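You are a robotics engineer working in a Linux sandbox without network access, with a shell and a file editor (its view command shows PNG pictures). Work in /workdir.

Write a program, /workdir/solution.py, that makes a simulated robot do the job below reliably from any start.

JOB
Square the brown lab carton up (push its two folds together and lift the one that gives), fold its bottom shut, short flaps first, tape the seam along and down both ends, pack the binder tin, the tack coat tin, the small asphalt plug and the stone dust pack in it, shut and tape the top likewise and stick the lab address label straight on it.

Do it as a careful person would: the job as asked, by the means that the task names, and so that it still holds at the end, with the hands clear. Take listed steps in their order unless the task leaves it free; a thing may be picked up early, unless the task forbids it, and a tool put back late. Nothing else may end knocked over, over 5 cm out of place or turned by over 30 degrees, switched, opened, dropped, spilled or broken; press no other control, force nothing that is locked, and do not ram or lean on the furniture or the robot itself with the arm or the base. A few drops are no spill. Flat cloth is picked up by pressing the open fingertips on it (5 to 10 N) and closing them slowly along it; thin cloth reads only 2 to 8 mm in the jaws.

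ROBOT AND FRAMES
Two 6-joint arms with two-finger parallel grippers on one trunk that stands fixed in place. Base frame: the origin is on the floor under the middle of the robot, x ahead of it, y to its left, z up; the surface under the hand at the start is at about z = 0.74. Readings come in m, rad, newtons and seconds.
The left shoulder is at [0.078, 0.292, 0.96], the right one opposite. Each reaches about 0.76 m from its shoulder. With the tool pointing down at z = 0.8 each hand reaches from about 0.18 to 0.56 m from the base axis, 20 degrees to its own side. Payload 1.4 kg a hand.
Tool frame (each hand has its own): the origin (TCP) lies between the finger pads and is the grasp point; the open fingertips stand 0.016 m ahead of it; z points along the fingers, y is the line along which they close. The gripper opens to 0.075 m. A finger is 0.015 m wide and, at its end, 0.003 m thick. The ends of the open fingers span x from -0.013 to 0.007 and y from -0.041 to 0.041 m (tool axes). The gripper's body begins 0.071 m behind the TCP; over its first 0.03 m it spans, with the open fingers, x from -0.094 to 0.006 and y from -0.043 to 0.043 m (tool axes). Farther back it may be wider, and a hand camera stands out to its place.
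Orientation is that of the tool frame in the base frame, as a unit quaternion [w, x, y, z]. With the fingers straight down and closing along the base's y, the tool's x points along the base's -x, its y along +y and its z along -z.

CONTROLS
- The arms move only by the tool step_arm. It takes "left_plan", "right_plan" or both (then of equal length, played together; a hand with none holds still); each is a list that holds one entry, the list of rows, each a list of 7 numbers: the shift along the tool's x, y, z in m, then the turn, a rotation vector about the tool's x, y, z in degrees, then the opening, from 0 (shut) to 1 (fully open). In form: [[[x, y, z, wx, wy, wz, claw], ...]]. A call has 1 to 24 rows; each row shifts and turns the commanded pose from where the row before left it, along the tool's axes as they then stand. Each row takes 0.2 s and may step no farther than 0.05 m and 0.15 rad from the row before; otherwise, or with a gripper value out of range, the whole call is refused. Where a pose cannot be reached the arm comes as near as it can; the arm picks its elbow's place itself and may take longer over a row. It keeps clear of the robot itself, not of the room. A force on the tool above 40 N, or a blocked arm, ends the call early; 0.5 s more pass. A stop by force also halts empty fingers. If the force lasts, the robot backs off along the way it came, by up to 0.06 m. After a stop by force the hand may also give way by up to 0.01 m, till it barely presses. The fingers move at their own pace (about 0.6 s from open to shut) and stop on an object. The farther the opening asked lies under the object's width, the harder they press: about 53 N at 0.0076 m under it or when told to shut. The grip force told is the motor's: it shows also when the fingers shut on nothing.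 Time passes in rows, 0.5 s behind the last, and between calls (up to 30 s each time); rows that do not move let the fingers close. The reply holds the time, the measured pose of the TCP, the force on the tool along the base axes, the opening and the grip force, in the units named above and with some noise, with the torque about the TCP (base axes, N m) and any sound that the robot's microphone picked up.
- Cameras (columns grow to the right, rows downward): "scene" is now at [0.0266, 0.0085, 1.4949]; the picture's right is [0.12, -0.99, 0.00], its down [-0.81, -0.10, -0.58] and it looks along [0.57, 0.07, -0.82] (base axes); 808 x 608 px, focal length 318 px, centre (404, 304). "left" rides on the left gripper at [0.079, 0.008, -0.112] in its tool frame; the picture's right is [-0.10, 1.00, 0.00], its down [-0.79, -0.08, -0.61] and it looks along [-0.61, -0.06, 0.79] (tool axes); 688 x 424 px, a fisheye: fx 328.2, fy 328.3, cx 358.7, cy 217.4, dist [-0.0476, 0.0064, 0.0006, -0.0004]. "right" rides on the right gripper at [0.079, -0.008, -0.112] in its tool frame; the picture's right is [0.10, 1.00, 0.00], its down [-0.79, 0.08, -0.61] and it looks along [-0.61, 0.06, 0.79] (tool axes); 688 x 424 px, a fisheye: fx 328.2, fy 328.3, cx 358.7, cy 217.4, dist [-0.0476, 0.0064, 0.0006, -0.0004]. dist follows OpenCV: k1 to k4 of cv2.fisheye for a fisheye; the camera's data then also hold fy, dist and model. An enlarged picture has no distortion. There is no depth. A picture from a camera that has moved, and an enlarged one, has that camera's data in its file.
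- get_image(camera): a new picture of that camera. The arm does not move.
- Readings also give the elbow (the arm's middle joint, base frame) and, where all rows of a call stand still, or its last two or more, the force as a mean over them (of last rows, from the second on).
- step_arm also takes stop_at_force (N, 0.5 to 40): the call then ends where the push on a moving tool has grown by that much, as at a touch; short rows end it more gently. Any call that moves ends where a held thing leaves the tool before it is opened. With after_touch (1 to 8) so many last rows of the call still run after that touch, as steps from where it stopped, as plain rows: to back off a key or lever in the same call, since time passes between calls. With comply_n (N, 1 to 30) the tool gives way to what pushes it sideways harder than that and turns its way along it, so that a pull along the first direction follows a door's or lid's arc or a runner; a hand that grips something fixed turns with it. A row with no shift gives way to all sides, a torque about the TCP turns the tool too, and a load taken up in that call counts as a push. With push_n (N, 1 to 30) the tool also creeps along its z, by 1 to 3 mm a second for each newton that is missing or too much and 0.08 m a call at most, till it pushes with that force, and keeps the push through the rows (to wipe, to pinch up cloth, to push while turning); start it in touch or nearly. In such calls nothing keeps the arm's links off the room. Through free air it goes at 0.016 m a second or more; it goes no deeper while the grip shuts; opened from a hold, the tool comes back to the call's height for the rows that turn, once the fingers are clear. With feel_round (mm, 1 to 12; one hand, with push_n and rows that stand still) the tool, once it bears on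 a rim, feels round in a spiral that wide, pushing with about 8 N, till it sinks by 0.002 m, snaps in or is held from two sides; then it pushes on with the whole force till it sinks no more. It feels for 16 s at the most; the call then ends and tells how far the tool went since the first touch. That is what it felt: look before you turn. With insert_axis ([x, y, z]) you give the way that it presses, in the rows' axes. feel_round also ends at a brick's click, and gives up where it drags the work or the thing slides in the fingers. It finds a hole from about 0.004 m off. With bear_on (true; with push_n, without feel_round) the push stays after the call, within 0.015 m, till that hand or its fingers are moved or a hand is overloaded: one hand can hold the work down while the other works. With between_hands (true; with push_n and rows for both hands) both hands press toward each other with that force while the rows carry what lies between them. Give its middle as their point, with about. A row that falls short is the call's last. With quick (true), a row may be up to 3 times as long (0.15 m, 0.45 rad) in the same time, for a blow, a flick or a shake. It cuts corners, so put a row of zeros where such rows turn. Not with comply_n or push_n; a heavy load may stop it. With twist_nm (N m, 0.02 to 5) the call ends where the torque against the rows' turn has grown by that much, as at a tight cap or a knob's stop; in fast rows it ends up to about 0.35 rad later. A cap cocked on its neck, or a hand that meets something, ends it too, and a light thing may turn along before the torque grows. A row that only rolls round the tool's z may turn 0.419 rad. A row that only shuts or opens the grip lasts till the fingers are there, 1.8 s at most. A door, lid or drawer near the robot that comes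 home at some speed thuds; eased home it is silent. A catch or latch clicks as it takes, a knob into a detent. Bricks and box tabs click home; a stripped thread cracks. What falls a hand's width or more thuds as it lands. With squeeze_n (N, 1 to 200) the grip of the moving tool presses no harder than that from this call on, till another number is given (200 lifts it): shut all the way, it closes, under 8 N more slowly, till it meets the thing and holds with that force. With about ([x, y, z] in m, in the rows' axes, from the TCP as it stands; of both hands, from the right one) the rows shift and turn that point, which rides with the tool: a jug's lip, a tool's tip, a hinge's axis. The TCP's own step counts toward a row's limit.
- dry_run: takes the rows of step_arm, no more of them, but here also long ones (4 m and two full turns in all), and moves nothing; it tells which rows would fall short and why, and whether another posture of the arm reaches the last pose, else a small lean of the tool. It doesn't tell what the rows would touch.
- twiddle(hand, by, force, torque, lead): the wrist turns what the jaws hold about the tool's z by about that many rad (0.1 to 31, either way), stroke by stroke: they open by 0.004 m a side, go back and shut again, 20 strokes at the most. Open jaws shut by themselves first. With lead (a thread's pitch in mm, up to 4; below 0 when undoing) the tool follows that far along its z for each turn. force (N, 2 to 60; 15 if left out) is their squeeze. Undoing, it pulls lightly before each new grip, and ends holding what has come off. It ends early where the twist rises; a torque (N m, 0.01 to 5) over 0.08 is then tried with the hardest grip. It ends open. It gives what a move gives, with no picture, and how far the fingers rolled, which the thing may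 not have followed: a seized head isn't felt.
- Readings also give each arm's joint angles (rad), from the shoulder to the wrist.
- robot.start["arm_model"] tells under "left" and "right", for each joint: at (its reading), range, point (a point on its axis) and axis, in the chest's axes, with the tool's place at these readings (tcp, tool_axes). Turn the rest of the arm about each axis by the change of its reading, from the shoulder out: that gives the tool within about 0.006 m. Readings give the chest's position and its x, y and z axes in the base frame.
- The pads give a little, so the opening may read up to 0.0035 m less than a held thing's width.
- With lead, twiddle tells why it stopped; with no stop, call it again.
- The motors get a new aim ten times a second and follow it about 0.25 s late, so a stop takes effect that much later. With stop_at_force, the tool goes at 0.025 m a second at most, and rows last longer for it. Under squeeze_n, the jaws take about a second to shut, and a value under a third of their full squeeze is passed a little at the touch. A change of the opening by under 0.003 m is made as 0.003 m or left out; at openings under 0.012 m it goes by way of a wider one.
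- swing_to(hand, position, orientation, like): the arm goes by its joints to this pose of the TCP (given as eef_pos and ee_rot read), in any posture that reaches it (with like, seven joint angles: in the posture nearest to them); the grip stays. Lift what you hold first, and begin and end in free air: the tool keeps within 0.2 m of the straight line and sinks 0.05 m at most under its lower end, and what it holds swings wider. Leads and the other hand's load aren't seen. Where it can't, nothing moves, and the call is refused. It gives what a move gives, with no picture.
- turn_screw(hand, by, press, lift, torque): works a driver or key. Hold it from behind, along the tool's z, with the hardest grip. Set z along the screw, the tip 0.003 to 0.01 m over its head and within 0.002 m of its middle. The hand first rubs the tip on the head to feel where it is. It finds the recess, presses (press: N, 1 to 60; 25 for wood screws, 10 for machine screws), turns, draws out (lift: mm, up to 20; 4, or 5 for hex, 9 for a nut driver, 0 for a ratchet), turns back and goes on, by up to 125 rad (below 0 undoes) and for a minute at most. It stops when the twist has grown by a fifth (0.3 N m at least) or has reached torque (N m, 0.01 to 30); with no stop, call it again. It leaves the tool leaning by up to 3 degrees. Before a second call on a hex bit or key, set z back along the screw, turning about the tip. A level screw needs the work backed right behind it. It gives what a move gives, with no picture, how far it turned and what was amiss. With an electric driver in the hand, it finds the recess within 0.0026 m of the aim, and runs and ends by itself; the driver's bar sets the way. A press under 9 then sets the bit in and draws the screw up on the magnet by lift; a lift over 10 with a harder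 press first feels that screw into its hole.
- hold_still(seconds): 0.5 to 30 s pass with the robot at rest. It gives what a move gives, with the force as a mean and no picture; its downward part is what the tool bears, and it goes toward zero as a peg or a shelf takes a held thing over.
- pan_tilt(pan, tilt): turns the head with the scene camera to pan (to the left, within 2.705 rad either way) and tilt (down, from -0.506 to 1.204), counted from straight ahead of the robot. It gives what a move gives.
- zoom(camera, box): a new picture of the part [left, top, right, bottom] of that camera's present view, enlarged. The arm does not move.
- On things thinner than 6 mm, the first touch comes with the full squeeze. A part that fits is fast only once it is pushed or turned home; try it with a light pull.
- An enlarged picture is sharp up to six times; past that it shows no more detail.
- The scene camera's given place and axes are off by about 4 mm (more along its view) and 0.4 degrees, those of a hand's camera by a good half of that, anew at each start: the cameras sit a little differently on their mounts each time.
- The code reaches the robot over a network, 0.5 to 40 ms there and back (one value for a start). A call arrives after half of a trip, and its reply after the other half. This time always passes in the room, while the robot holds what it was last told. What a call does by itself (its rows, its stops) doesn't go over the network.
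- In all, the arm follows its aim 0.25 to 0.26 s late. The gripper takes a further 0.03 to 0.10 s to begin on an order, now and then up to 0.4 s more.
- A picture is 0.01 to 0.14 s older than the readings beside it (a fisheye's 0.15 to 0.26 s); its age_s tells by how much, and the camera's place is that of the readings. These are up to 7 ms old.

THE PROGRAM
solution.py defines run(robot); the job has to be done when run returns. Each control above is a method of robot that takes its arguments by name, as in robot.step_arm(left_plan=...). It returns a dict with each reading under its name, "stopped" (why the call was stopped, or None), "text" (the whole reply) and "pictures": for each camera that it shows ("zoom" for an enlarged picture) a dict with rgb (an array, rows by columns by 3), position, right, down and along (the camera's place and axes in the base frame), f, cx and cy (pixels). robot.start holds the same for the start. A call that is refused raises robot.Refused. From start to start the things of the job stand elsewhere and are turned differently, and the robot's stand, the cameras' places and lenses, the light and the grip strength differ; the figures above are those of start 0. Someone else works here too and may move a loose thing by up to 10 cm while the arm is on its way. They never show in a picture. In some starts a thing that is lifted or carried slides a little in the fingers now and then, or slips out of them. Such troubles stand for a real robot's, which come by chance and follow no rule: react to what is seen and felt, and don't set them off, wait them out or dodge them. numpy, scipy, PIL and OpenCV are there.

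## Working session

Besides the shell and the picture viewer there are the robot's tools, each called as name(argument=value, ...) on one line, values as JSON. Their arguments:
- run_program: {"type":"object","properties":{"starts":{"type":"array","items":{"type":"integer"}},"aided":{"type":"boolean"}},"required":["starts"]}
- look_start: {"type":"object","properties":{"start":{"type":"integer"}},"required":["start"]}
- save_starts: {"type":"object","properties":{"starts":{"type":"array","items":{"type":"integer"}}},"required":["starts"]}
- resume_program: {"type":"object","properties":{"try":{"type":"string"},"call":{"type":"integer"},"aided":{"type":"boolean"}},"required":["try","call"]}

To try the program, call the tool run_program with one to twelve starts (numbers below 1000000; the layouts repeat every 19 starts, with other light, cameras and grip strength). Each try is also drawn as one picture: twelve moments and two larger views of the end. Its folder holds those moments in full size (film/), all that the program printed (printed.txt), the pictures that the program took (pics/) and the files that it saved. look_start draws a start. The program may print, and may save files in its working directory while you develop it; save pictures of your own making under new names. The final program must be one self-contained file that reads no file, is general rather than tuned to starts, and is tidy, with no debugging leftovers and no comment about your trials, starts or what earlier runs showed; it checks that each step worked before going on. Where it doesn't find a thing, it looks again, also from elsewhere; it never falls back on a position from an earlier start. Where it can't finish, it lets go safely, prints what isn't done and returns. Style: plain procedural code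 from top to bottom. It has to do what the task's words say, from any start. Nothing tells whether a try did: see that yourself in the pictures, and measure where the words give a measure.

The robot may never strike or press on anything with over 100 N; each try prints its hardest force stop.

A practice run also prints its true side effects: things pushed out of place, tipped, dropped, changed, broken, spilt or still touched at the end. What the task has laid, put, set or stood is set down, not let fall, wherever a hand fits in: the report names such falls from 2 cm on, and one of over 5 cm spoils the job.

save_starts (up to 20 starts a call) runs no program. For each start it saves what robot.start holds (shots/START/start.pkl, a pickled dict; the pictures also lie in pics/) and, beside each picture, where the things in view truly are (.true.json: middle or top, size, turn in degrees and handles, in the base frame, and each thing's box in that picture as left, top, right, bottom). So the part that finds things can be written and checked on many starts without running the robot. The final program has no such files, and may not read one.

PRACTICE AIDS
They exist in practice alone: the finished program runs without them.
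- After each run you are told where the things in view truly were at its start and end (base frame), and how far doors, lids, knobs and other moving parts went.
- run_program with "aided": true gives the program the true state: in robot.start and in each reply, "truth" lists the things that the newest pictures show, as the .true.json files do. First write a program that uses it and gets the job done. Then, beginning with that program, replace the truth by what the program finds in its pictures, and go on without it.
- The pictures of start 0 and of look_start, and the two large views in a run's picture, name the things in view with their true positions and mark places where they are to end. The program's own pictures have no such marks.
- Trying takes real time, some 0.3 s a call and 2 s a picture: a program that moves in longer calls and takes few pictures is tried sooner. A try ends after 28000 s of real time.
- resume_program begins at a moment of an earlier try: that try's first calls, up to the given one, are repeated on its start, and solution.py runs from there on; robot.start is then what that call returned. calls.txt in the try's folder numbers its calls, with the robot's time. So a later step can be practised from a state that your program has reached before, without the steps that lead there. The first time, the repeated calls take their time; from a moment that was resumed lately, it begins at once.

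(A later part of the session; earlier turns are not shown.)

run_program(starts=[271,272,273,274,275,276,277,278,279,280,281,282])

```text
start 271: the program ran to its end; ended at 1319 s after 751 calls; force stops 0; side effects: none; picture: runs/113_start271/film.png
truly, at the start (base frame, m): brown lab carton middle [0.31, 0.085, 0.742], turned -90.0 degrees; binder tin middle [0.556, 0.331, 0.758], turned -143.0 degrees; brown lab carton inside top [0.265, 0.085, 0.828], turned -90.0 degrees; tack coat tin middle [0.539, -0.409, 0.758], turned -17.0 degrees; small asphalt plug middle [0.524, -0.067, 0.759], turned -109.0 degrees; stone dust pack middle [0.437, 0.457, 0.757], turned 95.0 degrees; lab address label middle [0.305, 0.33, 0.815], turned -90.0 degrees; label feeder middle [0.331, 0.33, 0.777], turned -90.0 degrees; red tape gun middle [0.316, -0.321, 0.769], turned 10.0 degrees; brown lab carton left wall middle [0.31, 0.125, 0.749], turned to 2.0 degrees (shut 90.0, open 0.0); brown lab carton left top flap middle [0.4, 0.125, 0.749], turned to 0.0 degrees (shut 90.0, open 0.0); brown lab carton left bottom flap middle [0.22, 0.125, 0.749], turned to 0.0 degrees (shut 90.0, open 0.0); brown lab carton front top flap middle [0.404, 0.085, 0.742], turned to 0.0 degrees (shut 90.0, open 0.0); brown lab carton front bottom flap middle [0.216, 0.085, 0.742], turned to 0.0 degrees (shut 90.0, open 0.0); brown lab carton right wall middle [0.31, -0.125, 0.745], turned to 2.0 degrees (shut 90.0, open 0.0); brown lab carton right bottom flap middle [0.22, -0.125, 0.745], turned to -0.0 degrees (shut 90.0, open 0.0)
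truly, at the end (base frame, m): brown lab carton middle [0.478, -0.04, 0.792], turned -92.0 degrees; lab address label middle [0.348, -0.028, 0.845], turned 177.0 degrees; label feeder middle [0.331, 0.33, 0.777], turned -90.0 degrees; red tape gun middle [0.314, -0.323, 0.769], turned 10.0 degrees
truly, parts that move: brown lab carton left wall turns from 90 (shut) to 0 (open) degrees: 2 at the start, 2 to 129.5 on the way, 87.9 at the end; brown lab carton left top flap turns from 90 (shut) to 0 (open) degrees: 0 at the start, 0 to 154.9 on the way, 93.7 at the end; brown lab carton left bottom flap turns from 90 (shut) to 0 (open) degrees: 0 at the start, 0 to 154.4 on the way, 89.8 at the end; brown lab carton front top flap turns from 90 (shut) to 0 (open) degrees: 0 at the start, -0.5 to 90.4 on the way, 90.2 at the end; brown lab carton front bottom flap turns from 90 (shut) to 0 (open) degrees: 0 at the start, 0 to 90.4 on the way, 90 at the end; brown lab carton right wall turns from 90 (shut) to 0 (open) degrees: 2 at the start, 2 to 91.7 on the way, 87.9 at the end; brown lab carton right bottom flap turns from 90 (shut) to 0 (open) degrees: -0 at the start, -0 to 143.9 on the way, 89.7 at the end; brown lab carton right top flap turns from 90 (shut) to 0 (open) degrees: -0 at the start, -0 to 144.7 on the way, 90 at the end
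pack: the binder tin is no longer where it was

start 272: the program ran to its end; ended at 1448 s after 818 calls; force stops 0; side effects: none; picture: runs/113_start272/film.png
truly, at the start (base frame, m): brown lab carton middle [0.468, 0.139, 0.742], turned -63.0 degrees; binder tin middle [0.634, 0.363, 0.758], turned -71.0 degrees; brown lab carton inside top [0.428, 0.118, 0.828], turned -63.0 degrees; tack coat tin middle [0.758, -0.34, 0.758], turned -39.0 degrees; small asphalt plug middle [0.664, 0.184, 0.759], turned 172.0 degrees; stone dust pack middle [0.536, 0.384, 0.757], turned -13.0 degrees; lab address label middle [0.39, 0.436, 0.815], turned -88.0 degrees; brown lab carton front bottom flap middle [0.384, 0.096, 0.742], turned to 0.0 degrees (shut 90.0, open 0.0); brown lab carton left bottom flap middle [0.369, 0.133, 0.749], turned to 0.0 degrees (shut 90.0, open 0.0); brown lab carton back bottom flap middle [0.462, -0.055, 0.752], turned to 0.0 degrees (shut 90.0, open 0.0); brown lab carton left wall middle [0.449, 0.174, 0.749], turned to 2.0 degrees (shut 90.0, open 0.0); label feeder middle [0.416, 0.437, 0.777], turned -88.0 degrees; brown lab carton back wall middle [0.546, -0.012, 0.752], turned to 178.0 degrees (shut 90.0, open 0.0); red tape gun middle [0.498, -0.233, 0.769], turned 9.0 degrees; brown lab carton left top flap middle [0.529, 0.216, 0.749], turned to 0.0 degrees (shut 90.0, open 0.0); brown lab carton front top flap middle [0.551, 0.182, 0.742], turned to 0.0 degrees (shut 90.0, open 0.0)
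truly, at the end (base frame, m): brown lab carton middle [0.476, 0.002, 0.792], turned -91.0 degrees; lab address label middle [0.345, 0.0, 0.845], turned 179.0 degrees; label feeder middle [0.416, 0.437, 0.777], turned -88.0 degrees
truly, parts that move: brown lab carton front bottom flap turns from 90 (shut) to 0 (open) degrees: 0 at the start, 0 to 90.3 on the way, 90 at the end; brown lab carton left bottom flap turns from 90 (shut) to 0 (open) degrees: 0 at the start, 0 to 151.8 on the way, 89.7 at the end; brown lab carton back bottom flap turns from 90 (shut) to 0 (open) degrees: 0 at the start, 0 to 90.3 on the way, 89.9 at the end; brown lab carton left wall turns from 90 (shut) to 0 (open) degrees: 2 at the start, 2 to 135 on the way, 88.8 at the end; brown lab carton back wall turns from 90 (shut) to 0 (open) degrees: 178 at the start, 45 to 178 on the way, 91.2 at the end; brown lab carton left top flap turns from 90 (shut) to 0 (open) degrees: 0 at the start, 0 to 152.6 on the way, 92.3 at the end; brown lab carton front top flap turns from 90 (shut) to 0 (open) degrees: 0 at the start, -2.5 to 90.4 on the way, 90.2 at the end; brown lab carton back top flap turns from 90 (shut) to 0 (open) degrees: 0 at the start, 0 to 90.4 on the way, 90.2 at the end
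pack: the move was stopped: stopped in row 5 (left hand): the held thing left the tool; the commanded pose is now the measured one
withdraw: the small asphalt plug slipped out of the fingers
pack: the small asphalt plug is no longer where it was
pack: the move was stopped: stopped in row 4 (right hand): the held thing left the tool; the commanded pose is now the measured one
withdraw: the small asphalt plug slipped out of the fingers

start 273: the program ran to its end; ended at 1326 s after 762 calls; force stops 0; side effects: none; picture: runs/113_start273/film.png
truly, at the start (base frame, m): brown lab carton middle [0.359, 0.018, 0.742], turned -74.0 degrees; binder tin middle [0.655, 0.188, 0.758], turned -65.0 degrees; brown lab carton inside top [0.316, 0.006, 0.828], turned -74.0 degrees; tack coat tin middle [0.535, -0.553, 0.758], turned 60.0 degrees; small asphalt plug middle [0.681, -0.452, 0.759], turned 163.0 degrees; stone dust pack middle [0.707, 0.271, 0.757], turned 6.0 degrees; lab address label middle [0.426, 0.268, 0.815], turned -97.0 degrees; red tape gun middle [0.426, -0.363, 0.769], turned 9.0 degrees; label feeder middle [0.451, 0.265, 0.777], turned -97.0 degrees; brown lab carton right bottom flap middle [0.33, -0.209, 0.745], turned to -0.0 degrees (shut 90.0, open 0.0); brown lab carton back bottom flap middle [0.315, -0.171, 0.752], turned to 0.0 degrees (shut 90.0, open 0.0); brown lab carton back wall middle [0.406, -0.146, 0.752], turned to 178.0 degrees (shut 90.0, open 0.0)
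truly, at the end (base frame, m): brown lab carton middle [0.462, -0.041, 0.792], turned -91.0 degrees; lab address label middle [0.331, -0.044, 0.845], turned -180.0 degrees; red tape gun middle [0.42, -0.365, 0.769], turned 9.0 degrees; label feeder middle [0.451, 0.265, 0.777], turned -97.0 degrees
truly, parts that move: brown lab carton right bottom flap turns from 90 (shut) to 0 (open) degrees: -0 at the start, -0 to 145.6 on the way, 89.7 at the end; brown lab carton back bottom flap turns from 90 (shut) to 0 (open) degrees: 0 at the start, -1.5 to 90.3 on the way, 89.9 at the end; brown lab carton back wall turns from 90 (shut) to 0 (open) degrees: 178 at the start, 50.2 to 178 on the way, 92.3 at the end; brown lab carton left top flap turns from 90 (shut) to 0 (open) degrees: 0 at the start, 0 to 153.2 on the way, 92.6 at the end; brown lab carton back top flap turns from 90 (shut) to 0 (open) degrees: 0 at the start, 0 to 90.3 on the way, 90.2 at the end; brown lab carton front top flap turns from 90 (shut) to 0 (open) degrees: 0 at the start, -4.2 to 90.3 on the way, 90.2 at the end; brown lab carton left wall turns from 90 (shut) to 0 (open) degrees: 2 at the start, 2 to 129.8 on the way, 87.7 at the end; brown lab carton right top flap turns from 90 (shut) to 0 (open) degrees: -0 at the start, -0 to 146.7 on the way, 89.9 at the end
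pack: the binder tin is no longer where it was

start 274: the program ran to its end; ended at 1367 s after 768 calls; force stops 0; side effects: none; picture: runs/113_start274/film.png
truly, at the start (base frame, m): brown lab carton middle [0.309, 0.019, 0.742], turned -68.0 degrees; binder tin middle [0.521, 0.065, 0.758], turned 112.0 degrees; brown lab carton inside top [0.268, 0.002, 0.828], turned -68.0 degrees; tack coat tin middle [0.735, -0.369, 0.758], turned -139.0 degrees; small asphalt plug middle [0.556, -0.046, 0.759], turned 47.0 degrees; stone dust pack middle [0.498, 0.401, 0.757], turned -98.0 degrees; lab address label middle [0.254, 0.316, 0.815], turned -107.0 degrees; label feeder middle [0.279, 0.309, 0.777], turned -107.0 degrees; red tape gun middle [0.42, -0.355, 0.769], turned 2.0 degrees; brown lab carton left top flap middle [0.377, 0.09, 0.749], turned to 0.0 degrees (shut 90.0, open 0.0); brown lab carton left wall middle [0.294, 0.056, 0.749], turned to 2.0 degrees (shut 90.0, open 0.0); brown lab carton front top flap middle [0.396, 0.054, 0.742], turned to 0.0 degrees (shut 90.0, open 0.0); brown lab carton right bottom flap middle [0.305, -0.209, 0.745], turned to -0.0 degrees (shut 90.0, open 0.0); brown lab carton left bottom flap middle [0.211, 0.023, 0.749], turned to 0.0 degrees (shut 90.0, open 0.0); brown lab carton back bottom flap middle [0.286, -0.174, 0.752], turned to 0.0 degrees (shut 90.0, open 0.0); brown lab carton front bottom flap middle [0.222, -0.016, 0.742], turned to 0.0 degrees (shut 90.0, open 0.0)
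truly, at the end (base frame, m): brown lab carton middle [0.475, -0.043, 0.793], turned -91.0 degrees; lab address label middle [0.346, -0.034, 0.845], turned 178.0 degrees; label feeder middle [0.279, 0.309, 0.777], turned -107.0 degrees; red tape gun middle [0.414, -0.357, 0.769], turned 2.0 degrees
truly, parts that move: brown lab carton left top flap turns from 90 (shut) to 0 (open) degrees: 0 at the start, 0 to 154.2 on the way, 93.3 at the end; brown lab carton left wall turns from 90 (shut) to 0 (open) degrees: 2 at the start, 2 to 135 on the way, 88.7 at the end; brown lab carton front top flap turns from 90 (shut) to 0 (open) degrees: 0 at the start, -0.9 to 90.4 on the way, 90.2 at the end; brown lab carton right bottom flap turns from 90 (shut) to 0 (open) degrees: -0 at the start, -0 to 142.3 on the way, 89.7 at the end; brown lab carton left bottom flap turns from 90 (shut) to 0 (open) degrees: 0 at the start, 0 to 153.4 on the way, 89.8 at the end; brown lab carton back bottom flap turns from 90 (shut) to 0 (open) degrees: 0 at the start, 0 to 90.3 on the way, 90 at the end; brown lab carton front bottom flap turns from 90 (shut) to 0 (open) degrees: 0 at the start, 0 to 90.3 on the way, 90 at the end; brown lab carton back top flap turns from 90 (shut) to 0 (open) degrees: 0 at the start, 0 to 90.3 on the way, 90.2 at the end

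start 275: the program ran to its end; ended at 1249 s after 719 calls; force stops 0; side effects: none; picture: runs/113_start275/film.png
truly, at the start (base frame, m): binder tin middle [0.692, 0.063, 0.758], turned -178.0 degrees; brown lab carton inside top [0.415, 0.135, 0.828], turned -90.0 degrees; tack coat tin middle [0.658, -0.103, 0.758], turned 163.0 degrees; small asphalt plug middle [0.718, -0.337, 0.759], turned -10.0 degrees; stone dust pack middle [0.635, 0.306, 0.757], turned -151.0 degrees; lab address label middle [0.455, 0.38, 0.815], turned -90.0 degrees; brown lab carton left bottom flap middle [0.37, 0.175, 0.749], turned to 0.0 degrees (shut 90.0, open 0.0); brown lab carton front bottom flap middle [0.366, 0.135, 0.742], turned to 0.0 degrees (shut 90.0, open 0.0); brown lab carton left wall middle [0.46, 0.175, 0.749], turned to 2.0 degrees (shut 90.0, open 0.0); label feeder middle [0.481, 0.38, 0.777], turned -90.0 degrees; brown lab carton left top flap middle [0.55, 0.175, 0.749], turned to 0.0 degrees (shut 90.0, open 0.0); red tape gun middle [0.466, -0.271, 0.769], turned 10.0 degrees; brown lab carton front top flap middle [0.554, 0.135, 0.742], turned to 0.0 degrees (shut 90.0, open 0.0); brown lab carton back bottom flap middle [0.366, -0.035, 0.752], turned to 0.0 degrees (shut 90.0, open 0.0); brown lab carton back wall middle [0.46, -0.035, 0.752], turned to 178.0 degrees (shut 90.0, open 0.0); brown lab carton right bottom flap middle [0.37, -0.075, 0.745], turned to -0.0 degrees (shut 90.0, open 0.0)
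truly, at the end (base frame, m): brown lab carton middle [0.48, -0.016, 0.792], turned -90.0 degrees; lab address label middle [0.352, -0.016, 0.845], turned 179.0 degrees; label feeder middle [0.481, 0.38, 0.777], turned -90.0 degrees
truly, parts that move: brown lab carton left bottom flap turns from 90 (shut) to 0 (open) degrees: 0 at the start, 0 to 154 on the way, 89.8 at the end; brown lab carton front bottom flap turns from 90 (shut) to 0 (open) degrees: 0 at the start, 0 to 90.3 on the way, 90 at the end; brown lab carton left wall turns from 90 (shut) to 0 (open) degrees: 2 at the start, 2 to 130.2 on the way, 89.3 at the end; brown lab carton left top flap turns from 90 (shut) to 0 (open) degrees: 0 at the start, 0 to 159.2 on the way, 96 at the end; brown lab carton front top flap turns from 90 (shut) to 0 (open) degrees: 0 at the start, -0.7 to 90.6 on the way, 90.2 at the end; brown lab carton back bottom flap turns from 90 (shut) to 0 (open) degrees: 0 at the start, 0 to 90.4 on the way, 89.9 at the end; brown lab carton back wall turns from 90 (shut) to 0 (open) degrees: 178 at the start, 49.8 to 178 on the way, 90.7 at the end; brown lab carton right bottom flap turns from 90 (shut) to 0 (open) degrees: -0 at the start, -0 to 145.6 on the way, 89.7 at the end

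start 276: the program ran to its end; ended at 1355 s after 759 calls; force stops 0; side effects: none; picture: runs/113_start276/film.png
truly, at the start (base frame, m): binder tin middle [0.347, 0.547, 0.758], turned -78.0 degrees; brown lab carton inside top [0.283, 0.208, 0.828], turned -90.0 degrees; tack coat tin middle [0.656, -0.29, 0.758], turned 117.0 degrees; small asphalt plug middle [0.56, -0.188, 0.759], turned -101.0 degrees; stone dust pack middle [0.513, 0.344, 0.757], turned -96.0 degrees; lab address label middle [0.294, 0.417, 0.815], turned -88.0 degrees; brown lab carton back bottom flap middle [0.235, 0.038, 0.752], turned to 0.0 degrees (shut 90.0, open 0.0); brown lab carton back wall middle [0.329, 0.039, 0.752], turned to 178.0 degrees (shut 90.0, open 0.0); label feeder middle [0.32, 0.418, 0.777], turned -88.0 degrees; brown lab carton back top flap middle [0.423, 0.039, 0.752], turned to 0.0 degrees (shut 90.0, open 0.0); brown lab carton left bottom flap middle [0.238, 0.248, 0.749], turned to 0.0 degrees (shut 90.0, open 0.0); brown lab carton left wall middle [0.328, 0.249, 0.749], turned to 2.0 degrees (shut 90.0, open 0.0); brown lab carton front bottom flap middle [0.234, 0.208, 0.742], turned to 0.0 degrees (shut 90.0, open 0.0); red tape gun middle [0.321, -0.225, 0.769], turned 2.0 degrees; brown lab carton left top flap middle [0.418, 0.249, 0.749], turned to 0.0 degrees (shut 90.0, open 0.0); brown lab carton front top flap middle [0.422, 0.209, 0.742], turned to 0.0 degrees (shut 90.0, open 0.0)
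truly, at the end (base frame, m): brown lab carton middle [0.468, 0.021, 0.793], turned -90.0 degrees; lab address label middle [0.34, 0.027, 0.845], turned 180.0 degrees; label feeder middle [0.32, 0.418, 0.777], turned -88.0 degrees; red tape gun middle [0.322, -0.225, 0.769], turned 2.0 degrees
truly, parts that move: brown lab carton back bottom flap turns from 90 (shut) to 0 (open) degrees: 0 at the start, 0 to 90.3 on the way, 89.9 at the end; brown lab carton back wall turns from 90 (shut) to 0 (open) degrees: 178 at the start, 45 to 178 on the way, 90.2 at the end; brown lab carton back top flap turns from 90 (shut) to 0 (open) degrees: 0 at the start, 0 to 90.5 on the way, 90.2 at the end; brown lab carton left bottom flap turns from 90 (shut) to 0 (open) degrees: 0 at the start, 0 to 152.6 on the way, 89.8 at the end; brown lab carton left wall turns from 90 (shut) to 0 (open) degrees: 2 at the start, 2 to 135 on the way, 89.8 at the end; brown lab carton front bottom flap turns from 90 (shut) to 0 (open) degrees: 0 at the start, -1.6 to 90.3 on the way, 90 at the end; brown lab carton left top flap turns from 90 (shut) to 0 (open) degrees: 0 at the start, 0 to 154.8 on the way, 93.5 at the end; brown lab carton front top flap turns from 90 (shut) to 0 (open) degrees: 0 at the start, -1.1 to 90.5 on the way, 90.2 at the end

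start 277: the program ran to its end; ended at 1396 s after 802 calls; force stops 0; side effects: none; picture: runs/113_start277/film.png
truly, at the start (base frame, m): brown lab carton middle [0.421, 0.185, 0.742], turned -111.0 degrees; binder tin middle [0.319, 0.402, 0.758], turned 87.0 degrees; brown lab carton inside top [0.379, 0.201, 0.828], turned -111.0 degrees; tack coat tin middle [0.723, -0.347, 0.758], turned -122.0 degrees; small asphalt plug middle [0.7, -0.252, 0.759], turned 38.0 degrees; stone dust pack middle [0.633, 0.569, 0.757], turned 8.0 degrees; lab address label middle [0.429, 0.453, 0.815], turned -57.0 degrees; brown lab carton right bottom flap middle [0.262, 0.02, 0.745], turned to -0.0 degrees (shut 90.0, open 0.0); brown lab carton back bottom flap middle [0.273, 0.059, 0.752], turned to 0.0 degrees (shut 90.0, open 0.0); brown lab carton back wall middle [0.361, 0.026, 0.752], turned to 178.0 degrees (shut 90.0, open 0.0); brown lab carton back top flap middle [0.448, -0.007, 0.752], turned to 0.0 degrees (shut 90.0, open 0.0); red tape gun middle [0.407, -0.206, 0.769], turned 10.0 degrees; label feeder middle [0.451, 0.467, 0.777], turned -57.0 degrees; brown lab carton front bottom flap middle [0.333, 0.218, 0.742], turned to 0.0 degrees (shut 90.0, open 0.0); brown lab carton left bottom flap middle [0.351, 0.254, 0.749], turned to 0.0 degrees (shut 90.0, open 0.0); brown lab carton left wall middle [0.435, 0.223, 0.749], turned to 2.0 degrees (shut 90.0, open 0.0)
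truly, at the end (base frame, m): brown lab carton middle [0.478, 0.059, 0.793], turned -90.0 degrees; lab address label middle [0.347, 0.058, 0.845], turned 179.0 degrees; label feeder middle [0.451, 0.467, 0.777], turned -57.0 degrees
truly, parts that move: brown lab carton right bottom flap turns from 90 (shut) to 0 (open) degrees: -0 at the start, -0 to 140.9 on the way, 89.7 at the end; brown lab carton back bottom flap turns from 90 (shut) to 0 (open) degrees: 0 at the start, 0 to 90.3 on the way, 89.9 at the end; brown lab carton back wall turns from 90 (shut) to 0 (open) degrees: 178 at the start, 45 to 178 on the way, 90.2 at the end; brown lab carton back top flap turns from 90 (shut) to 0 (open) degrees: 0 at the start, -0.1 to 90.3 on the way, 90.1 at the end; brown lab carton front bottom flap turns from 90 (shut) to 0 (open) degrees: 0 at the start, 0 to 90.3 on the way, 90 at the end; brown lab carton left bottom flap turns from 90 (shut) to 0 (open) degrees: 0 at the start, 0 to 148.6 on the way, 89.7 at the end; brown lab carton left wall turns from 90 (shut) to 0 (open) degrees: 2 at the start, 2 to 135 on the way, 89.8 at the end; brown lab carton left top flap turns from 90 (shut) to 0 (open) degrees: 0 at the start, 0 to 150 on the way, 90.6 at the end
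pack: the move was stopped: stopped in row 4 (right hand): the held thing left the tool; the commanded pose is now the measured one
withdraw: the tack coat tin slipped out of the fingers
tape_seam: the move was stopped: stopped in row 7 (right hand): the held thing left the tool; the commanded pose is now the measured one
withdraw: the gun slipped out of the fingers

start 278: the program ran to its end; ended at 1430 s after 794 calls; force stops 0; side effects: none; picture: runs/113_start278/film.png
truly, at the start (base frame, m): brown lab carton middle [0.282, 0.156, 0.742], turned -84.0 degrees; binder tin middle [0.532, 0.199, 0.758], turned -29.0 degrees; brown lab carton inside top [0.237, 0.151, 0.828], turned -84.0 degrees; tack coat tin middle [0.542, -0.246, 0.758], turned -83.0 degrees; small asphalt plug middle [0.532, 0.101, 0.759], turned -101.0 degrees; stone dust pack middle [0.634, 0.309, 0.757], turned -11.0 degrees; lab address label middle [0.377, 0.385, 0.815], turned -95.0 degrees; label feeder middle [0.403, 0.382, 0.777], turned -95.0 degrees; brown lab carton back wall middle [0.3, -0.013, 0.752], turned to 178.0 degrees (shut 90.0, open 0.0); brown lab carton back bottom flap middle [0.206, -0.023, 0.752], turned to 0.0 degrees (shut 90.0, open 0.0); brown lab carton left top flap middle [0.367, 0.205, 0.749], turned to 0.0 degrees (shut 90.0, open 0.0); brown lab carton back top flap middle [0.393, -0.004, 0.752], turned to 0.0 degrees (shut 90.0, open 0.0); brown lab carton left wall middle [0.278, 0.195, 0.749], turned to 2.0 degrees (shut 90.0, open 0.0); brown lab carton front top flap middle [0.375, 0.165, 0.742], turned to 0.0 degrees (shut 90.0, open 0.0); brown lab carton front bottom flap middle [0.188, 0.146, 0.742], turned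 to 0.0 degrees (shut 90.0, open 0.0); brown lab carton left bottom flap middle [0.188, 0.186, 0.749], turned to 0.0 degrees (shut 90.0, open 0.0)
truly, at the end (base frame, m): brown lab carton middle [0.479, -0.003, 0.792], turned -92.0 degrees; lab address label middle [0.348, -0.002, 0.845], turned 179.0 degrees; label feeder middle [0.403, 0.382, 0.777], turned -95.0 degrees; red tape gun middle [0.316, -0.262, 0.769], turned 9.0 degrees
truly, parts that move: brown lab carton back wall turns from 90 (shut) to 0 (open) degrees: 178 at the start, 45 to 178 on the way, 92.3 at the end; brown lab carton back bottom flap turns from 90 (shut) to 0 (open) degrees: 0 at the start, 0 to 90.3 on the way, 90 at the end; brown lab carton left top flap turns from 90 (shut) to 0 (open) degrees: 0 at the start, 0 to 150.4 on the way, 90.8 at the end; brown lab carton back top flap turns from 90 (shut) to 0 (open) degrees: 0 at the start, 0 to 90.3 on the way, 90.1 at the end; brown lab carton left wall turns from 90 (shut) to 0 (open) degrees: 2 at the start, 2 to 135 on the way, 87.7 at the end; brown lab carton front top flap turns from 90 (shut) to 0 (open) degrees: 0 at the start, -5.2 to 90.3 on the way, 90.2 at the end; brown lab carton front bottom flap turns from 90 (shut) to 0 (open) degrees: 0 at the start, 0 to 90.3 on the way, 90 at the end; brown lab carton left bottom flap turns from 90 (shut) to 0 (open) degrees: 0 at the start, 0 to 150.7 on the way, 89.7 at the end
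pack: the move was stopped: stopped in row 8 (right hand): the held thing left the tool; the commanded pose is now the measured one
withdraw: the stone dust pack slipped out of the fingers
pack: the move was stopped: stopped in row 1 (right hand): the held thing left the tool; the commanded pose is now the measured one
withdraw: the stone dust pack slipped out of the fingers

start 279: the program ran to its end; ended at 1357 s after 758 calls; force stops 0; side effects: none; picture: runs/113_start279/film.png
truly, at the start (base frame, m): brown lab carton middle [0.3, 0.156, 0.742], turned -78.0 degrees; binder tin middle [0.473, 0.306, 0.758], turned -99.0 degrees; brown lab carton inside top [0.257, 0.147, 0.828], turned -78.0 degrees; tack coat tin middle [0.552, -0.271, 0.758], turned -71.0 degrees; small asphalt plug middle [0.519, 0.143, 0.759], turned -48.0 degrees; stone dust pack middle [0.46, 0.507, 0.757], turned 3.0 degrees; lab address label middle [0.289, 0.402, 0.815], turned -126.0 degrees; label feeder middle [0.31, 0.387, 0.777], turned -126.0 degrees; brown lab carton back bottom flap middle [0.245, -0.03, 0.752], turned to 0.0 degrees (shut 90.0, open 0.0); brown lab carton back wall middle [0.336, -0.01, 0.752], turned to 178.0 degrees (shut 90.0, open 0.0); brown lab carton back top flap middle [0.428, 0.01, 0.752], turned to 0.0 degrees (shut 90.0, open 0.0); brown lab carton left wall middle [0.292, 0.195, 0.749], turned to 2.0 degrees (shut 90.0, open 0.0); brown lab carton front bottom flap middle [0.209, 0.136, 0.742], turned to 0.0 degrees (shut 90.0, open 0.0); brown lab carton left top flap middle [0.38, 0.214, 0.749], turned to 0.0 degrees (shut 90.0, open 0.0); brown lab carton left bottom flap middle [0.204, 0.176, 0.749], turned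 to 0.0 degrees (shut 90.0, open 0.0); brown lab carton front top flap middle [0.392, 0.176, 0.742], turned to 0.0 degrees (shut 90.0, open 0.0)
truly, at the end (base frame, m): brown lab carton middle [0.479, 0.001, 0.793], turned -90.0 degrees; brown lab carton inside top [0.393, 0.001, 0.748], turned -90.0 degrees; lab address label middle [0.352, 0.005, 0.845], turned 179.0 degrees; label feeder middle [0.31, 0.387, 0.777], turned -126.0 degrees; red tape gun middle [0.315, -0.267, 0.769], turned 13.0 degrees
truly, parts that move: brown lab carton back bottom flap turns from 90 (shut) to 0 (open) degrees: 0 at the start, 0 to 90.3 on the way, 89.9 at the end; brown lab carton back wall turns from 90 (shut) to 0 (open) degrees: 178 at the start, 45 to 178 on the way, 90.5 at the end; brown lab carton back top flap turns from 90 (shut) to 0 (open) degrees: 0 at the start, 0 to 90.5 on the way, 90.2 at the end; brown lab carton left wall turns from 90 (shut) to 0 (open) degrees: 2 at the start, 2 to 135 on the way, 89.5 at the end; brown lab carton front bottom flap turns from 90 (shut) to 0 (open) degrees: 0 at the start, 0 to 90.3 on the way, 90 at the end; brown lab carton left top flap turns from 90 (shut) to 0 (open) degrees: 0 at the start, 0 to 152.8 on the way, 92.3 at the end; brown lab carton left bottom flap turns from 90 (shut) to 0 (open) degrees: 0 at the start, 0 to 151.4 on the way, 89.7 at the end; brown lab carton front top flap turns from 90 (shut) to 0 (open) degrees: 0 at the start, -1.4 to 90.4 on the way, 90.2 at the end

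start 280: the program ran to its end; ended at 1393 s after 865 calls; force stops 0; side effects: none; picture: runs/113_start280/film.png
truly, at the start (base frame, m): binder tin middle [0.556, -0.017, 0.758], turned -48.0 degrees; brown lab carton inside top [0.274, -0.002, 0.828], turned -90.0 degrees; tack coat tin middle [0.63, -0.575, 0.758], turned 38.0 degrees; small asphalt plug middle [0.633, -0.367, 0.759], turned -10.0 degrees; stone dust pack middle [0.588, 0.238, 0.757], turned 1.0 degrees; lab address label middle [0.357, 0.256, 0.815], turned -98.0 degrees; brown lab carton back wall middle [0.317, -0.172, 0.752], turned to 178.0 degrees (shut 90.0, open 0.0); brown lab carton back top flap middle [0.411, -0.173, 0.752], turned to 0.0 degrees (shut 90.0, open 0.0); brown lab carton left wall middle [0.319, 0.038, 0.749], turned to 2.0 degrees (shut 90.0, open 0.0); brown lab carton left top flap middle [0.409, 0.037, 0.749], turned to 0.0 degrees (shut 90.0, open 0.0); brown lab carton left bottom flap middle [0.229, 0.038, 0.749], turned to 0.0 degrees (shut 90.0, open 0.0); label feeder middle [0.382, 0.252, 0.777], turned -98.0 degrees; brown lab carton back bottom flap middle [0.224, -0.172, 0.752], turned to 0.0 degrees (shut 90.0, open 0.0); brown lab carton front top flap middle [0.413, -0.003, 0.742], turned to 0.0 degrees (shut 90.0, open 0.0); brown lab carton front bottom flap middle [0.225, -0.002, 0.742], turned to 0.0 degrees (shut 90.0, open 0.0); red tape gun middle [0.361, -0.389, 0.769], turned 8.0 degrees
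truly, at the end (base frame, m): brown lab carton middle [0.475, -0.146, 0.792], turned -93.0 degrees; tack coat tin middle [0.425, -0.142, 0.797], turned -179.0 degrees; lab address label middle [0.357, 0.256, 0.815], turned -98.0 degrees; red tape gun middle [0.344, -0.72, 0.767], turned 152.0 degrees; brown lab carton right wall middle [0.381, -0.269, 0.792], turned to 89.4 degrees (shut 90.0, open 0.0); brown lab carton right top flap middle [0.383, -0.226, 0.841], turned to 87.9 degrees (shut 90.0, open 0.0); label feeder middle [0.382, 0.252, 0.777], turned -98.0 degrees; brown lab carton back top flap middle [0.335, -0.14, 0.869], turned to 53.0 degrees (shut 90.0, open 0.0)
truly, parts that move: brown lab carton back wall turns from 90 (shut) to 0 (open) degrees: 178 at the start, 45 to 178 on the way, 90.6 at the end; brown lab carton back top flap turns from 90 (shut) to 0 (open) degrees: 0 at the start, 0 to 90.5 on the way, 53 at the end; brown lab carton left wall turns from 90 (shut) to 0 (open) degrees: 2 at the start, 2 to 135 on the way, 89.4 at the end; brown lab carton left top flap turns from 90 (shut) to 0 (open) degrees: 0 at the start, 0 to 154.1 on the way, 93.2 at the end; brown lab carton left bottom flap turns from 90 (shut) to 0 (open) degrees: 0 at the start, 0 to 152 on the way, 89.7 at the end; brown lab carton back bottom flap turns from 90 (shut) to 0 (open) degrees: 0 at the start, 0 to 90.3 on the way, 90 at the end; brown lab carton front top flap turns from 90 (shut) to 0 (open) degrees: 0 at the start, -0.4 to 90.4 on the way, 53 at the end; brown lab carton front bottom flap turns from 90 (shut) to 0 (open) degrees: 0 at the start, 0 to 90.3 on the way, 90 at the end
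tape_seam: the move was stopped: stopped in row 6 (right hand): the held thing left the tool; the commanded pose is now the measured one
withdraw: the gun slipped out of the fingers
tape_seam: the gun was not found
tape_seam: the gun was not found
tape_seam: the gun was not found
tape_seam: the gun was not found
tape_seam: the gun was not found
tape_seam: the gun was not found
tape_seam: the gun was not found
tape_seam: the gun was not found
Not done: tape its top; stick the label on it; put the tape gun back

start 281: the program ran to its end; ended at 1387 s after 777 calls; force stops 0; side effects: none; picture: runs/113_start281/film.png
truly, at the start (base frame, m): binder tin middle [0.568, 0.136, 0.758], turned -117.0 degrees; brown lab carton inside top [0.327, 0.138, 0.828], turned -97.0 degrees; tack coat tin middle [0.683, -0.219, 0.758], turned -133.0 degrees; small asphalt plug middle [0.639, -0.422, 0.759], turned 140.0 degrees; stone dust pack middle [0.604, 0.483, 0.757], turned 136.0 degrees; lab address label middle [0.438, 0.444, 0.815], turned -106.0 degrees; brown lab carton back bottom flap middle [0.258, -0.025, 0.752], turned to 0.0 degrees (shut 90.0, open 0.0); brown lab carton back wall middle [0.351, -0.036, 0.752], turned to 178.0 degrees (shut 90.0, open 0.0); brown lab carton left bottom flap middle [0.286, 0.183, 0.749], turned to 0.0 degrees (shut 90.0, open 0.0); brown lab carton left wall middle [0.376, 0.173, 0.749], turned to 2.0 degrees (shut 90.0, open 0.0); brown lab carton front bottom flap middle [0.278, 0.144, 0.742], turned to 0.0 degrees (shut 90.0, open 0.0); brown lab carton back top flap middle [0.444, -0.047, 0.752], turned to 0.0 degrees (shut 90.0, open 0.0); brown lab carton left top flap middle [0.465,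 0.162, 0.749], turned to 0.0 degrees (shut 90.0, open 0.0); brown lab carton front top flap middle [0.464, 0.122, 0.742], turned to 0.0 degrees (shut 90.0, open 0.0); red tape gun middle [0.37, -0.275, 0.769], turned 10.0 degrees; label feeder middle [0.463, 0.437, 0.777], turned -106.0 degrees
truly, at the end (base frame, m): brown lab carton middle [0.478, -0.023, 0.792], turned -92.0 degrees; lab address label middle [0.349, -0.011, 0.845], turned 178.0 degrees; label feeder middle [0.463, 0.437, 0.777], turned -106.0 degrees; red tape gun middle [0.367, -0.278, 0.769], turned 10.0 degrees
truly, parts that move: brown lab carton back bottom flap turns from 90 (shut) to 0 (open) degrees: 0 at the start, 0 to 90.3 on the way, 90 at the end; brown lab carton back wall turns from 90 (shut) to 0 (open) degrees: 178 at the start, 45 to 178 on the way, 91.7 at the end; brown lab carton left bottom flap turns from 90 (shut) to 0 (open) degrees: 0 at the start, 0 to 151.9 on the way, 89.7 at the end; brown lab carton left wall turns from 90 (shut) to 0 (open) degrees: 2 at the start, 2 to 135 on the way, 88.3 at the end; brown lab carton front bottom flap turns from 90 (shut) to 0 (open) degrees: 0 at the start, 0 to 90.3 on the way, 90 at the end; brown lab carton back top flap turns from 90 (shut) to 0 (open) degrees: 0 at the start, 0 to 90.3 on the way, 90.2 at the end; brown lab carton left top flap turns from 90 (shut) to 0 (open) degrees: 0 at the start, 0 to 155.1 on the way, 93.7 at the end; brown lab carton front top flap turns from 90 (shut) to 0 (open) degrees: 0 at the start, -0.2 to 90.4 on the way, 90.2 at the end
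tape_seam: the move was stopped: right hand out of reach, approached as far as the arm can: row 8 (row 8: the arm would meet the robot's body; short by 0.004 m and 0.0 rad)
pack: the binder tin was not gripped

start 282: the program ran to its end; ended at 1414 s after 787 calls; force stops 0; side effects: none; picture: runs/113_start282/film.png
truly, at the start (base frame, m): brown lab carton middle [0.41, 0.135, 0.742], turned -90.0 degrees; binder tin middle [0.312, 0.409, 0.758], turned 113.0 degrees; brown lab carton inside top [0.365, 0.135, 0.828], turned -90.0 degrees; tack coat tin middle [0.579, -0.419, 0.758], turned -116.0 degrees; small asphalt plug middle [0.667, -0.263, 0.759], turned -162.0 degrees; stone dust pack middle [0.609, 0.333, 0.757], turned -176.0 degrees; lab address label middle [0.405, 0.38, 0.815], turned -90.0 degrees; brown lab carton back bottom flap middle [0.316, -0.035, 0.752], turned to 0.0 degrees (shut 90.0, open 0.0); brown lab carton back wall middle [0.41, -0.035, 0.752], turned to 178.0 degrees (shut 90.0, open 0.0); brown lab carton front bottom flap middle [0.316, 0.135, 0.742], turned to 0.0 degrees (shut 90.0, open 0.0); brown lab carton left bottom flap middle [0.32, 0.175, 0.749], turned to 0.0 degrees (shut 90.0, open 0.0); brown lab carton back top flap middle [0.504, -0.035, 0.752], turned to 0.0 degrees (shut 90.0, open 0.0); red tape gun middle [0.416, -0.271, 0.769], turned 10.0 degrees; brown lab carton left wall middle [0.41, 0.175, 0.749], turned to 2.0 degrees (shut 90.0, open 0.0); label feeder middle [0.431, 0.38, 0.777], turned -90.0 degrees; brown lab carton front top flap middle [0.504, 0.135, 0.742], turned to 0.0 degrees (shut 90.0, open 0.0)
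truly, at the end (base frame, m): brown lab carton middle [0.479, -0.019, 0.793], turned -92.0 degrees; lab address label middle [0.353, -0.018, 0.845], turned 178.0 degrees; label feeder middle [0.431, 0.38, 0.777], turned -90.0 degrees
truly, parts that move: brown lab carton back bottom flap turns from 90 (shut) to 0 (open) degrees: 0 at the start, 0 to 90.3 on the way, 89.9 at the end; brown lab carton back wall turns from 90 (shut) to 0 (open) degrees: 178 at the start, 45 to 178 on the way, 92.1 at the end; brown lab carton front bottom flap turns from 90 (shut) to 0 (open) degrees: 0 at the start, 0 to 90.4 on the way, 90 at the end; brown lab carton left bottom flap turns from 90 (shut) to 0 (open) degrees: 0 at the start, 0 to 155.6 on the way, 90.3 at the end; brown lab carton back top flap turns from 90 (shut) to 0 (open) degrees: 0 at the start, -5.2 to 90.3 on the way, 90 at the end; brown lab carton left wall turns from 90 (shut) to 0 (open) degrees: 2 at the start, 2 to 135 on the way, 87.9 at the end; brown lab carton front top flap turns from 90 (shut) to 0 (open) degrees: 0 at the start, -0.9 to 90.4 on the way, 90.2 at the end; brown lab carton left top flap turns from 90 (shut) to 0 (open) degrees: 0 at the start, 0 to 156.8 on the way, 94.8 at the end
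pack: the stone dust pack was not gripped
```

```bash
cd /workdir; cmp solution.py /tmp/solution_113.py && echo same; ls runs | tail -15; cat dev/verify.py; cat dev/verify2.py
```

```text
same
112_start268
112_start269
112_start270
113_start271
113_start272
113_start273
113_start274
113_start275
113_start276
113_start277
113_start278
113_start279
113_start280
113_start281
113_start282
import sys,glob,os
from PIL import Image,ImageDraw
run=sys.argv[1]; starts=sys.argv[2:]; w,h=270,200; rows=[]
for s in starts:
    fs=sorted(glob.glob(f'/workdir/runs/{run}_start{s}/pics/*.png'),key=lambda f:int(os.path.basename(f).split('_')[0]))
    kind=[os.path.basename(f)[:-4].split('_')[1] for f in fs]
    checks=[i for i in range(2,len(fs)-2) if kind[i-2:i+1]==['zoom','zoom','left'] and 'right' in kind[i+1:i+3] and 'scene' not in kind[i+1:i+2] and 'zoom' not in kind[i+1:i+2]]
    pick=[]
    for i in (checks[0],checks[-1]):
        j=i
        while kind[j+1]=='left': j+=1
        k=j+1
        while kind[k+1]=='right': k+=1
        pick+=[fs[j],fs[k]] if i==checks[-1] else [fs[i-1],fs[j],fs[k]]
    ims=[Image.open(f).convert('RGB') for f in pick]
    ims=[i.crop((100,0,620,385)) if i.size==(688,424) else i for i in ims]
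    ims.append(Image.open(f'/workdir/runs/{run}_start{s}/film.png').convert('RGB').crop((150,690,500,900)))
    row=Image.new('RGB',(w*6+60,h))
    for j,i in enumerate(ims): row.paste(i.resize((w+60*(j==5),h),Image.LANCZOS),(j*w,0))
    ImageDraw.Draw(row).text((3,3),s,fill=(255,255,0)); rows.append(row)
W=Image.new('RGB',(w*6+60,h*len(rows)))
for k,r in enumerate(rows): W.paste(r,(0,k*h))
W.save('/tmp/v.png')
import sys,glob,os
from PIL import Image,ImageDraw
run=sys.argv[1]; starts=sys.argv[2:]; w,h=210,160; rows=[]
for s in starts:
    fs=sorted(glob.glob(f'/workdir/runs/{run}_start{s}/pics/*.png'),key=lambda f:int(os.path.basename(f).split('_')[0]))
    kind=[os.path.basename(f)[:-4].split('_')[1] for f in fs]; num=[int(os.path.basename(f).split('_')[0]) for f in fs]
    checks=[i for i in range(2,len(fs)-2) if num[i]>150 and kind[i-3:i+1]==['right','zoom','zoom','left'] and 'right' in kind[i+1:i+3] and kind[i+1] in('left','right')]
    i=checks[0]; j=i
    while kind[j+1]=='left': j+=1
    k=j+1
    while kind[k+1]=='right': k+=1
    # the picture of the carton after the last thing went in: the last zoom before the long gap of the short flaps
    top=checks[1]; r=[m for m in range(k+1,top) if kind[m]=='right']
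    g=max(range(len(r)-1),key=lambda q:(sum(1 for m in range(r[q],r[q+1]) if kind[m] in('zoom','scene')) if 'left' not in kind[r[q]:r[q+1]] and q>len(r)-14 else 0))
    ims=[Image.open(f).convert('RGB') for f in (fs[i-1],fs[j],fs[k],fs[r[g]+1])]
    ims=[i.crop((100,0,620,385)) if i.size==(688,424) else i for i in ims]
    row=Image.new('RGB',(w*4,h))
    for j,i in enumerate(ims): row.paste(i.resize((w,h),Image.LANCZOS),(j*w,0))
    ImageDraw.Draw(row).text((3,3),s,fill=(255,255,0)); rows.append(row)
W=Image.new('RGB',(w*8,h*((len(rows)+1)//2)))
for k,r in enumerate(rows): W.paste(r,(k%2*w*4,k//2*h))
W.save('/tmp/v.png')
```

```bash
cd /workdir; ls runs/113_start280 runs/113_start280/pics | tail -50; cat runs/113_start280/printed.txt | tail -40
```

```text
843_zoom.json
843_zoom.png
844_zoom.json
844_zoom.png
847_right.json
847_right.png
850_right.json
850_right.png
853_right.json
853_right.png
856_right.json
856_right.png
861_left.json
861_left.png
864_left.json
864_left.png
867_left.json
867_left.png
870_scene.json
870_scene.png
871_zoom.json
871_zoom.png
872_zoom.json
872_zoom.png
873_zoom.json
873_zoom.png
876_right.json
876_right.png
879_scene.json
879_scene.png
880_zoom.json
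880_zoom.png
881_zoom.json
881_zoom.png
882_zoom.json
882_zoom.png
885_right.json
885_right.png
888_right.json
888_right.png
891_right.json
891_right.png
894_right.json
894_right.png
899_left.json
899_left.png
902_left.json
902_left.png
905_left.json
905_left.png
tape_seam: the move was stopped: stopped in row 6 (right hand): the held thing left the tool; the commanded pose is now the measured one
withdraw: the gun slipped out of the fingers
tape_seam: the gun was not found
tape_seam: the gun was not found
tape_seam: the gun was not found
tape_seam: the gun was not found
tape_seam: the gun was not found
tape_seam: the gun was not found
tape_seam: the gun was not found
tape_seam: the gun was not found
Not done: tape its top; stick the label on it; put the tape gun back
```

```bash
cd /workdir; python3 dev/verify.py 113 271 272 273 274 275 276 && cp /tmp/v.png /tmp/v1.png; python3 dev/verify.py 113 277 278 279 281 282 && cp /tmp/v.png /tmp/v2.png; python3 dev/verify2.py 113 271 272 273 274 275 276 277 278 279 281 282 && cp /tmp/v.png /tmp/v3.png
```

```text
(no output)
```

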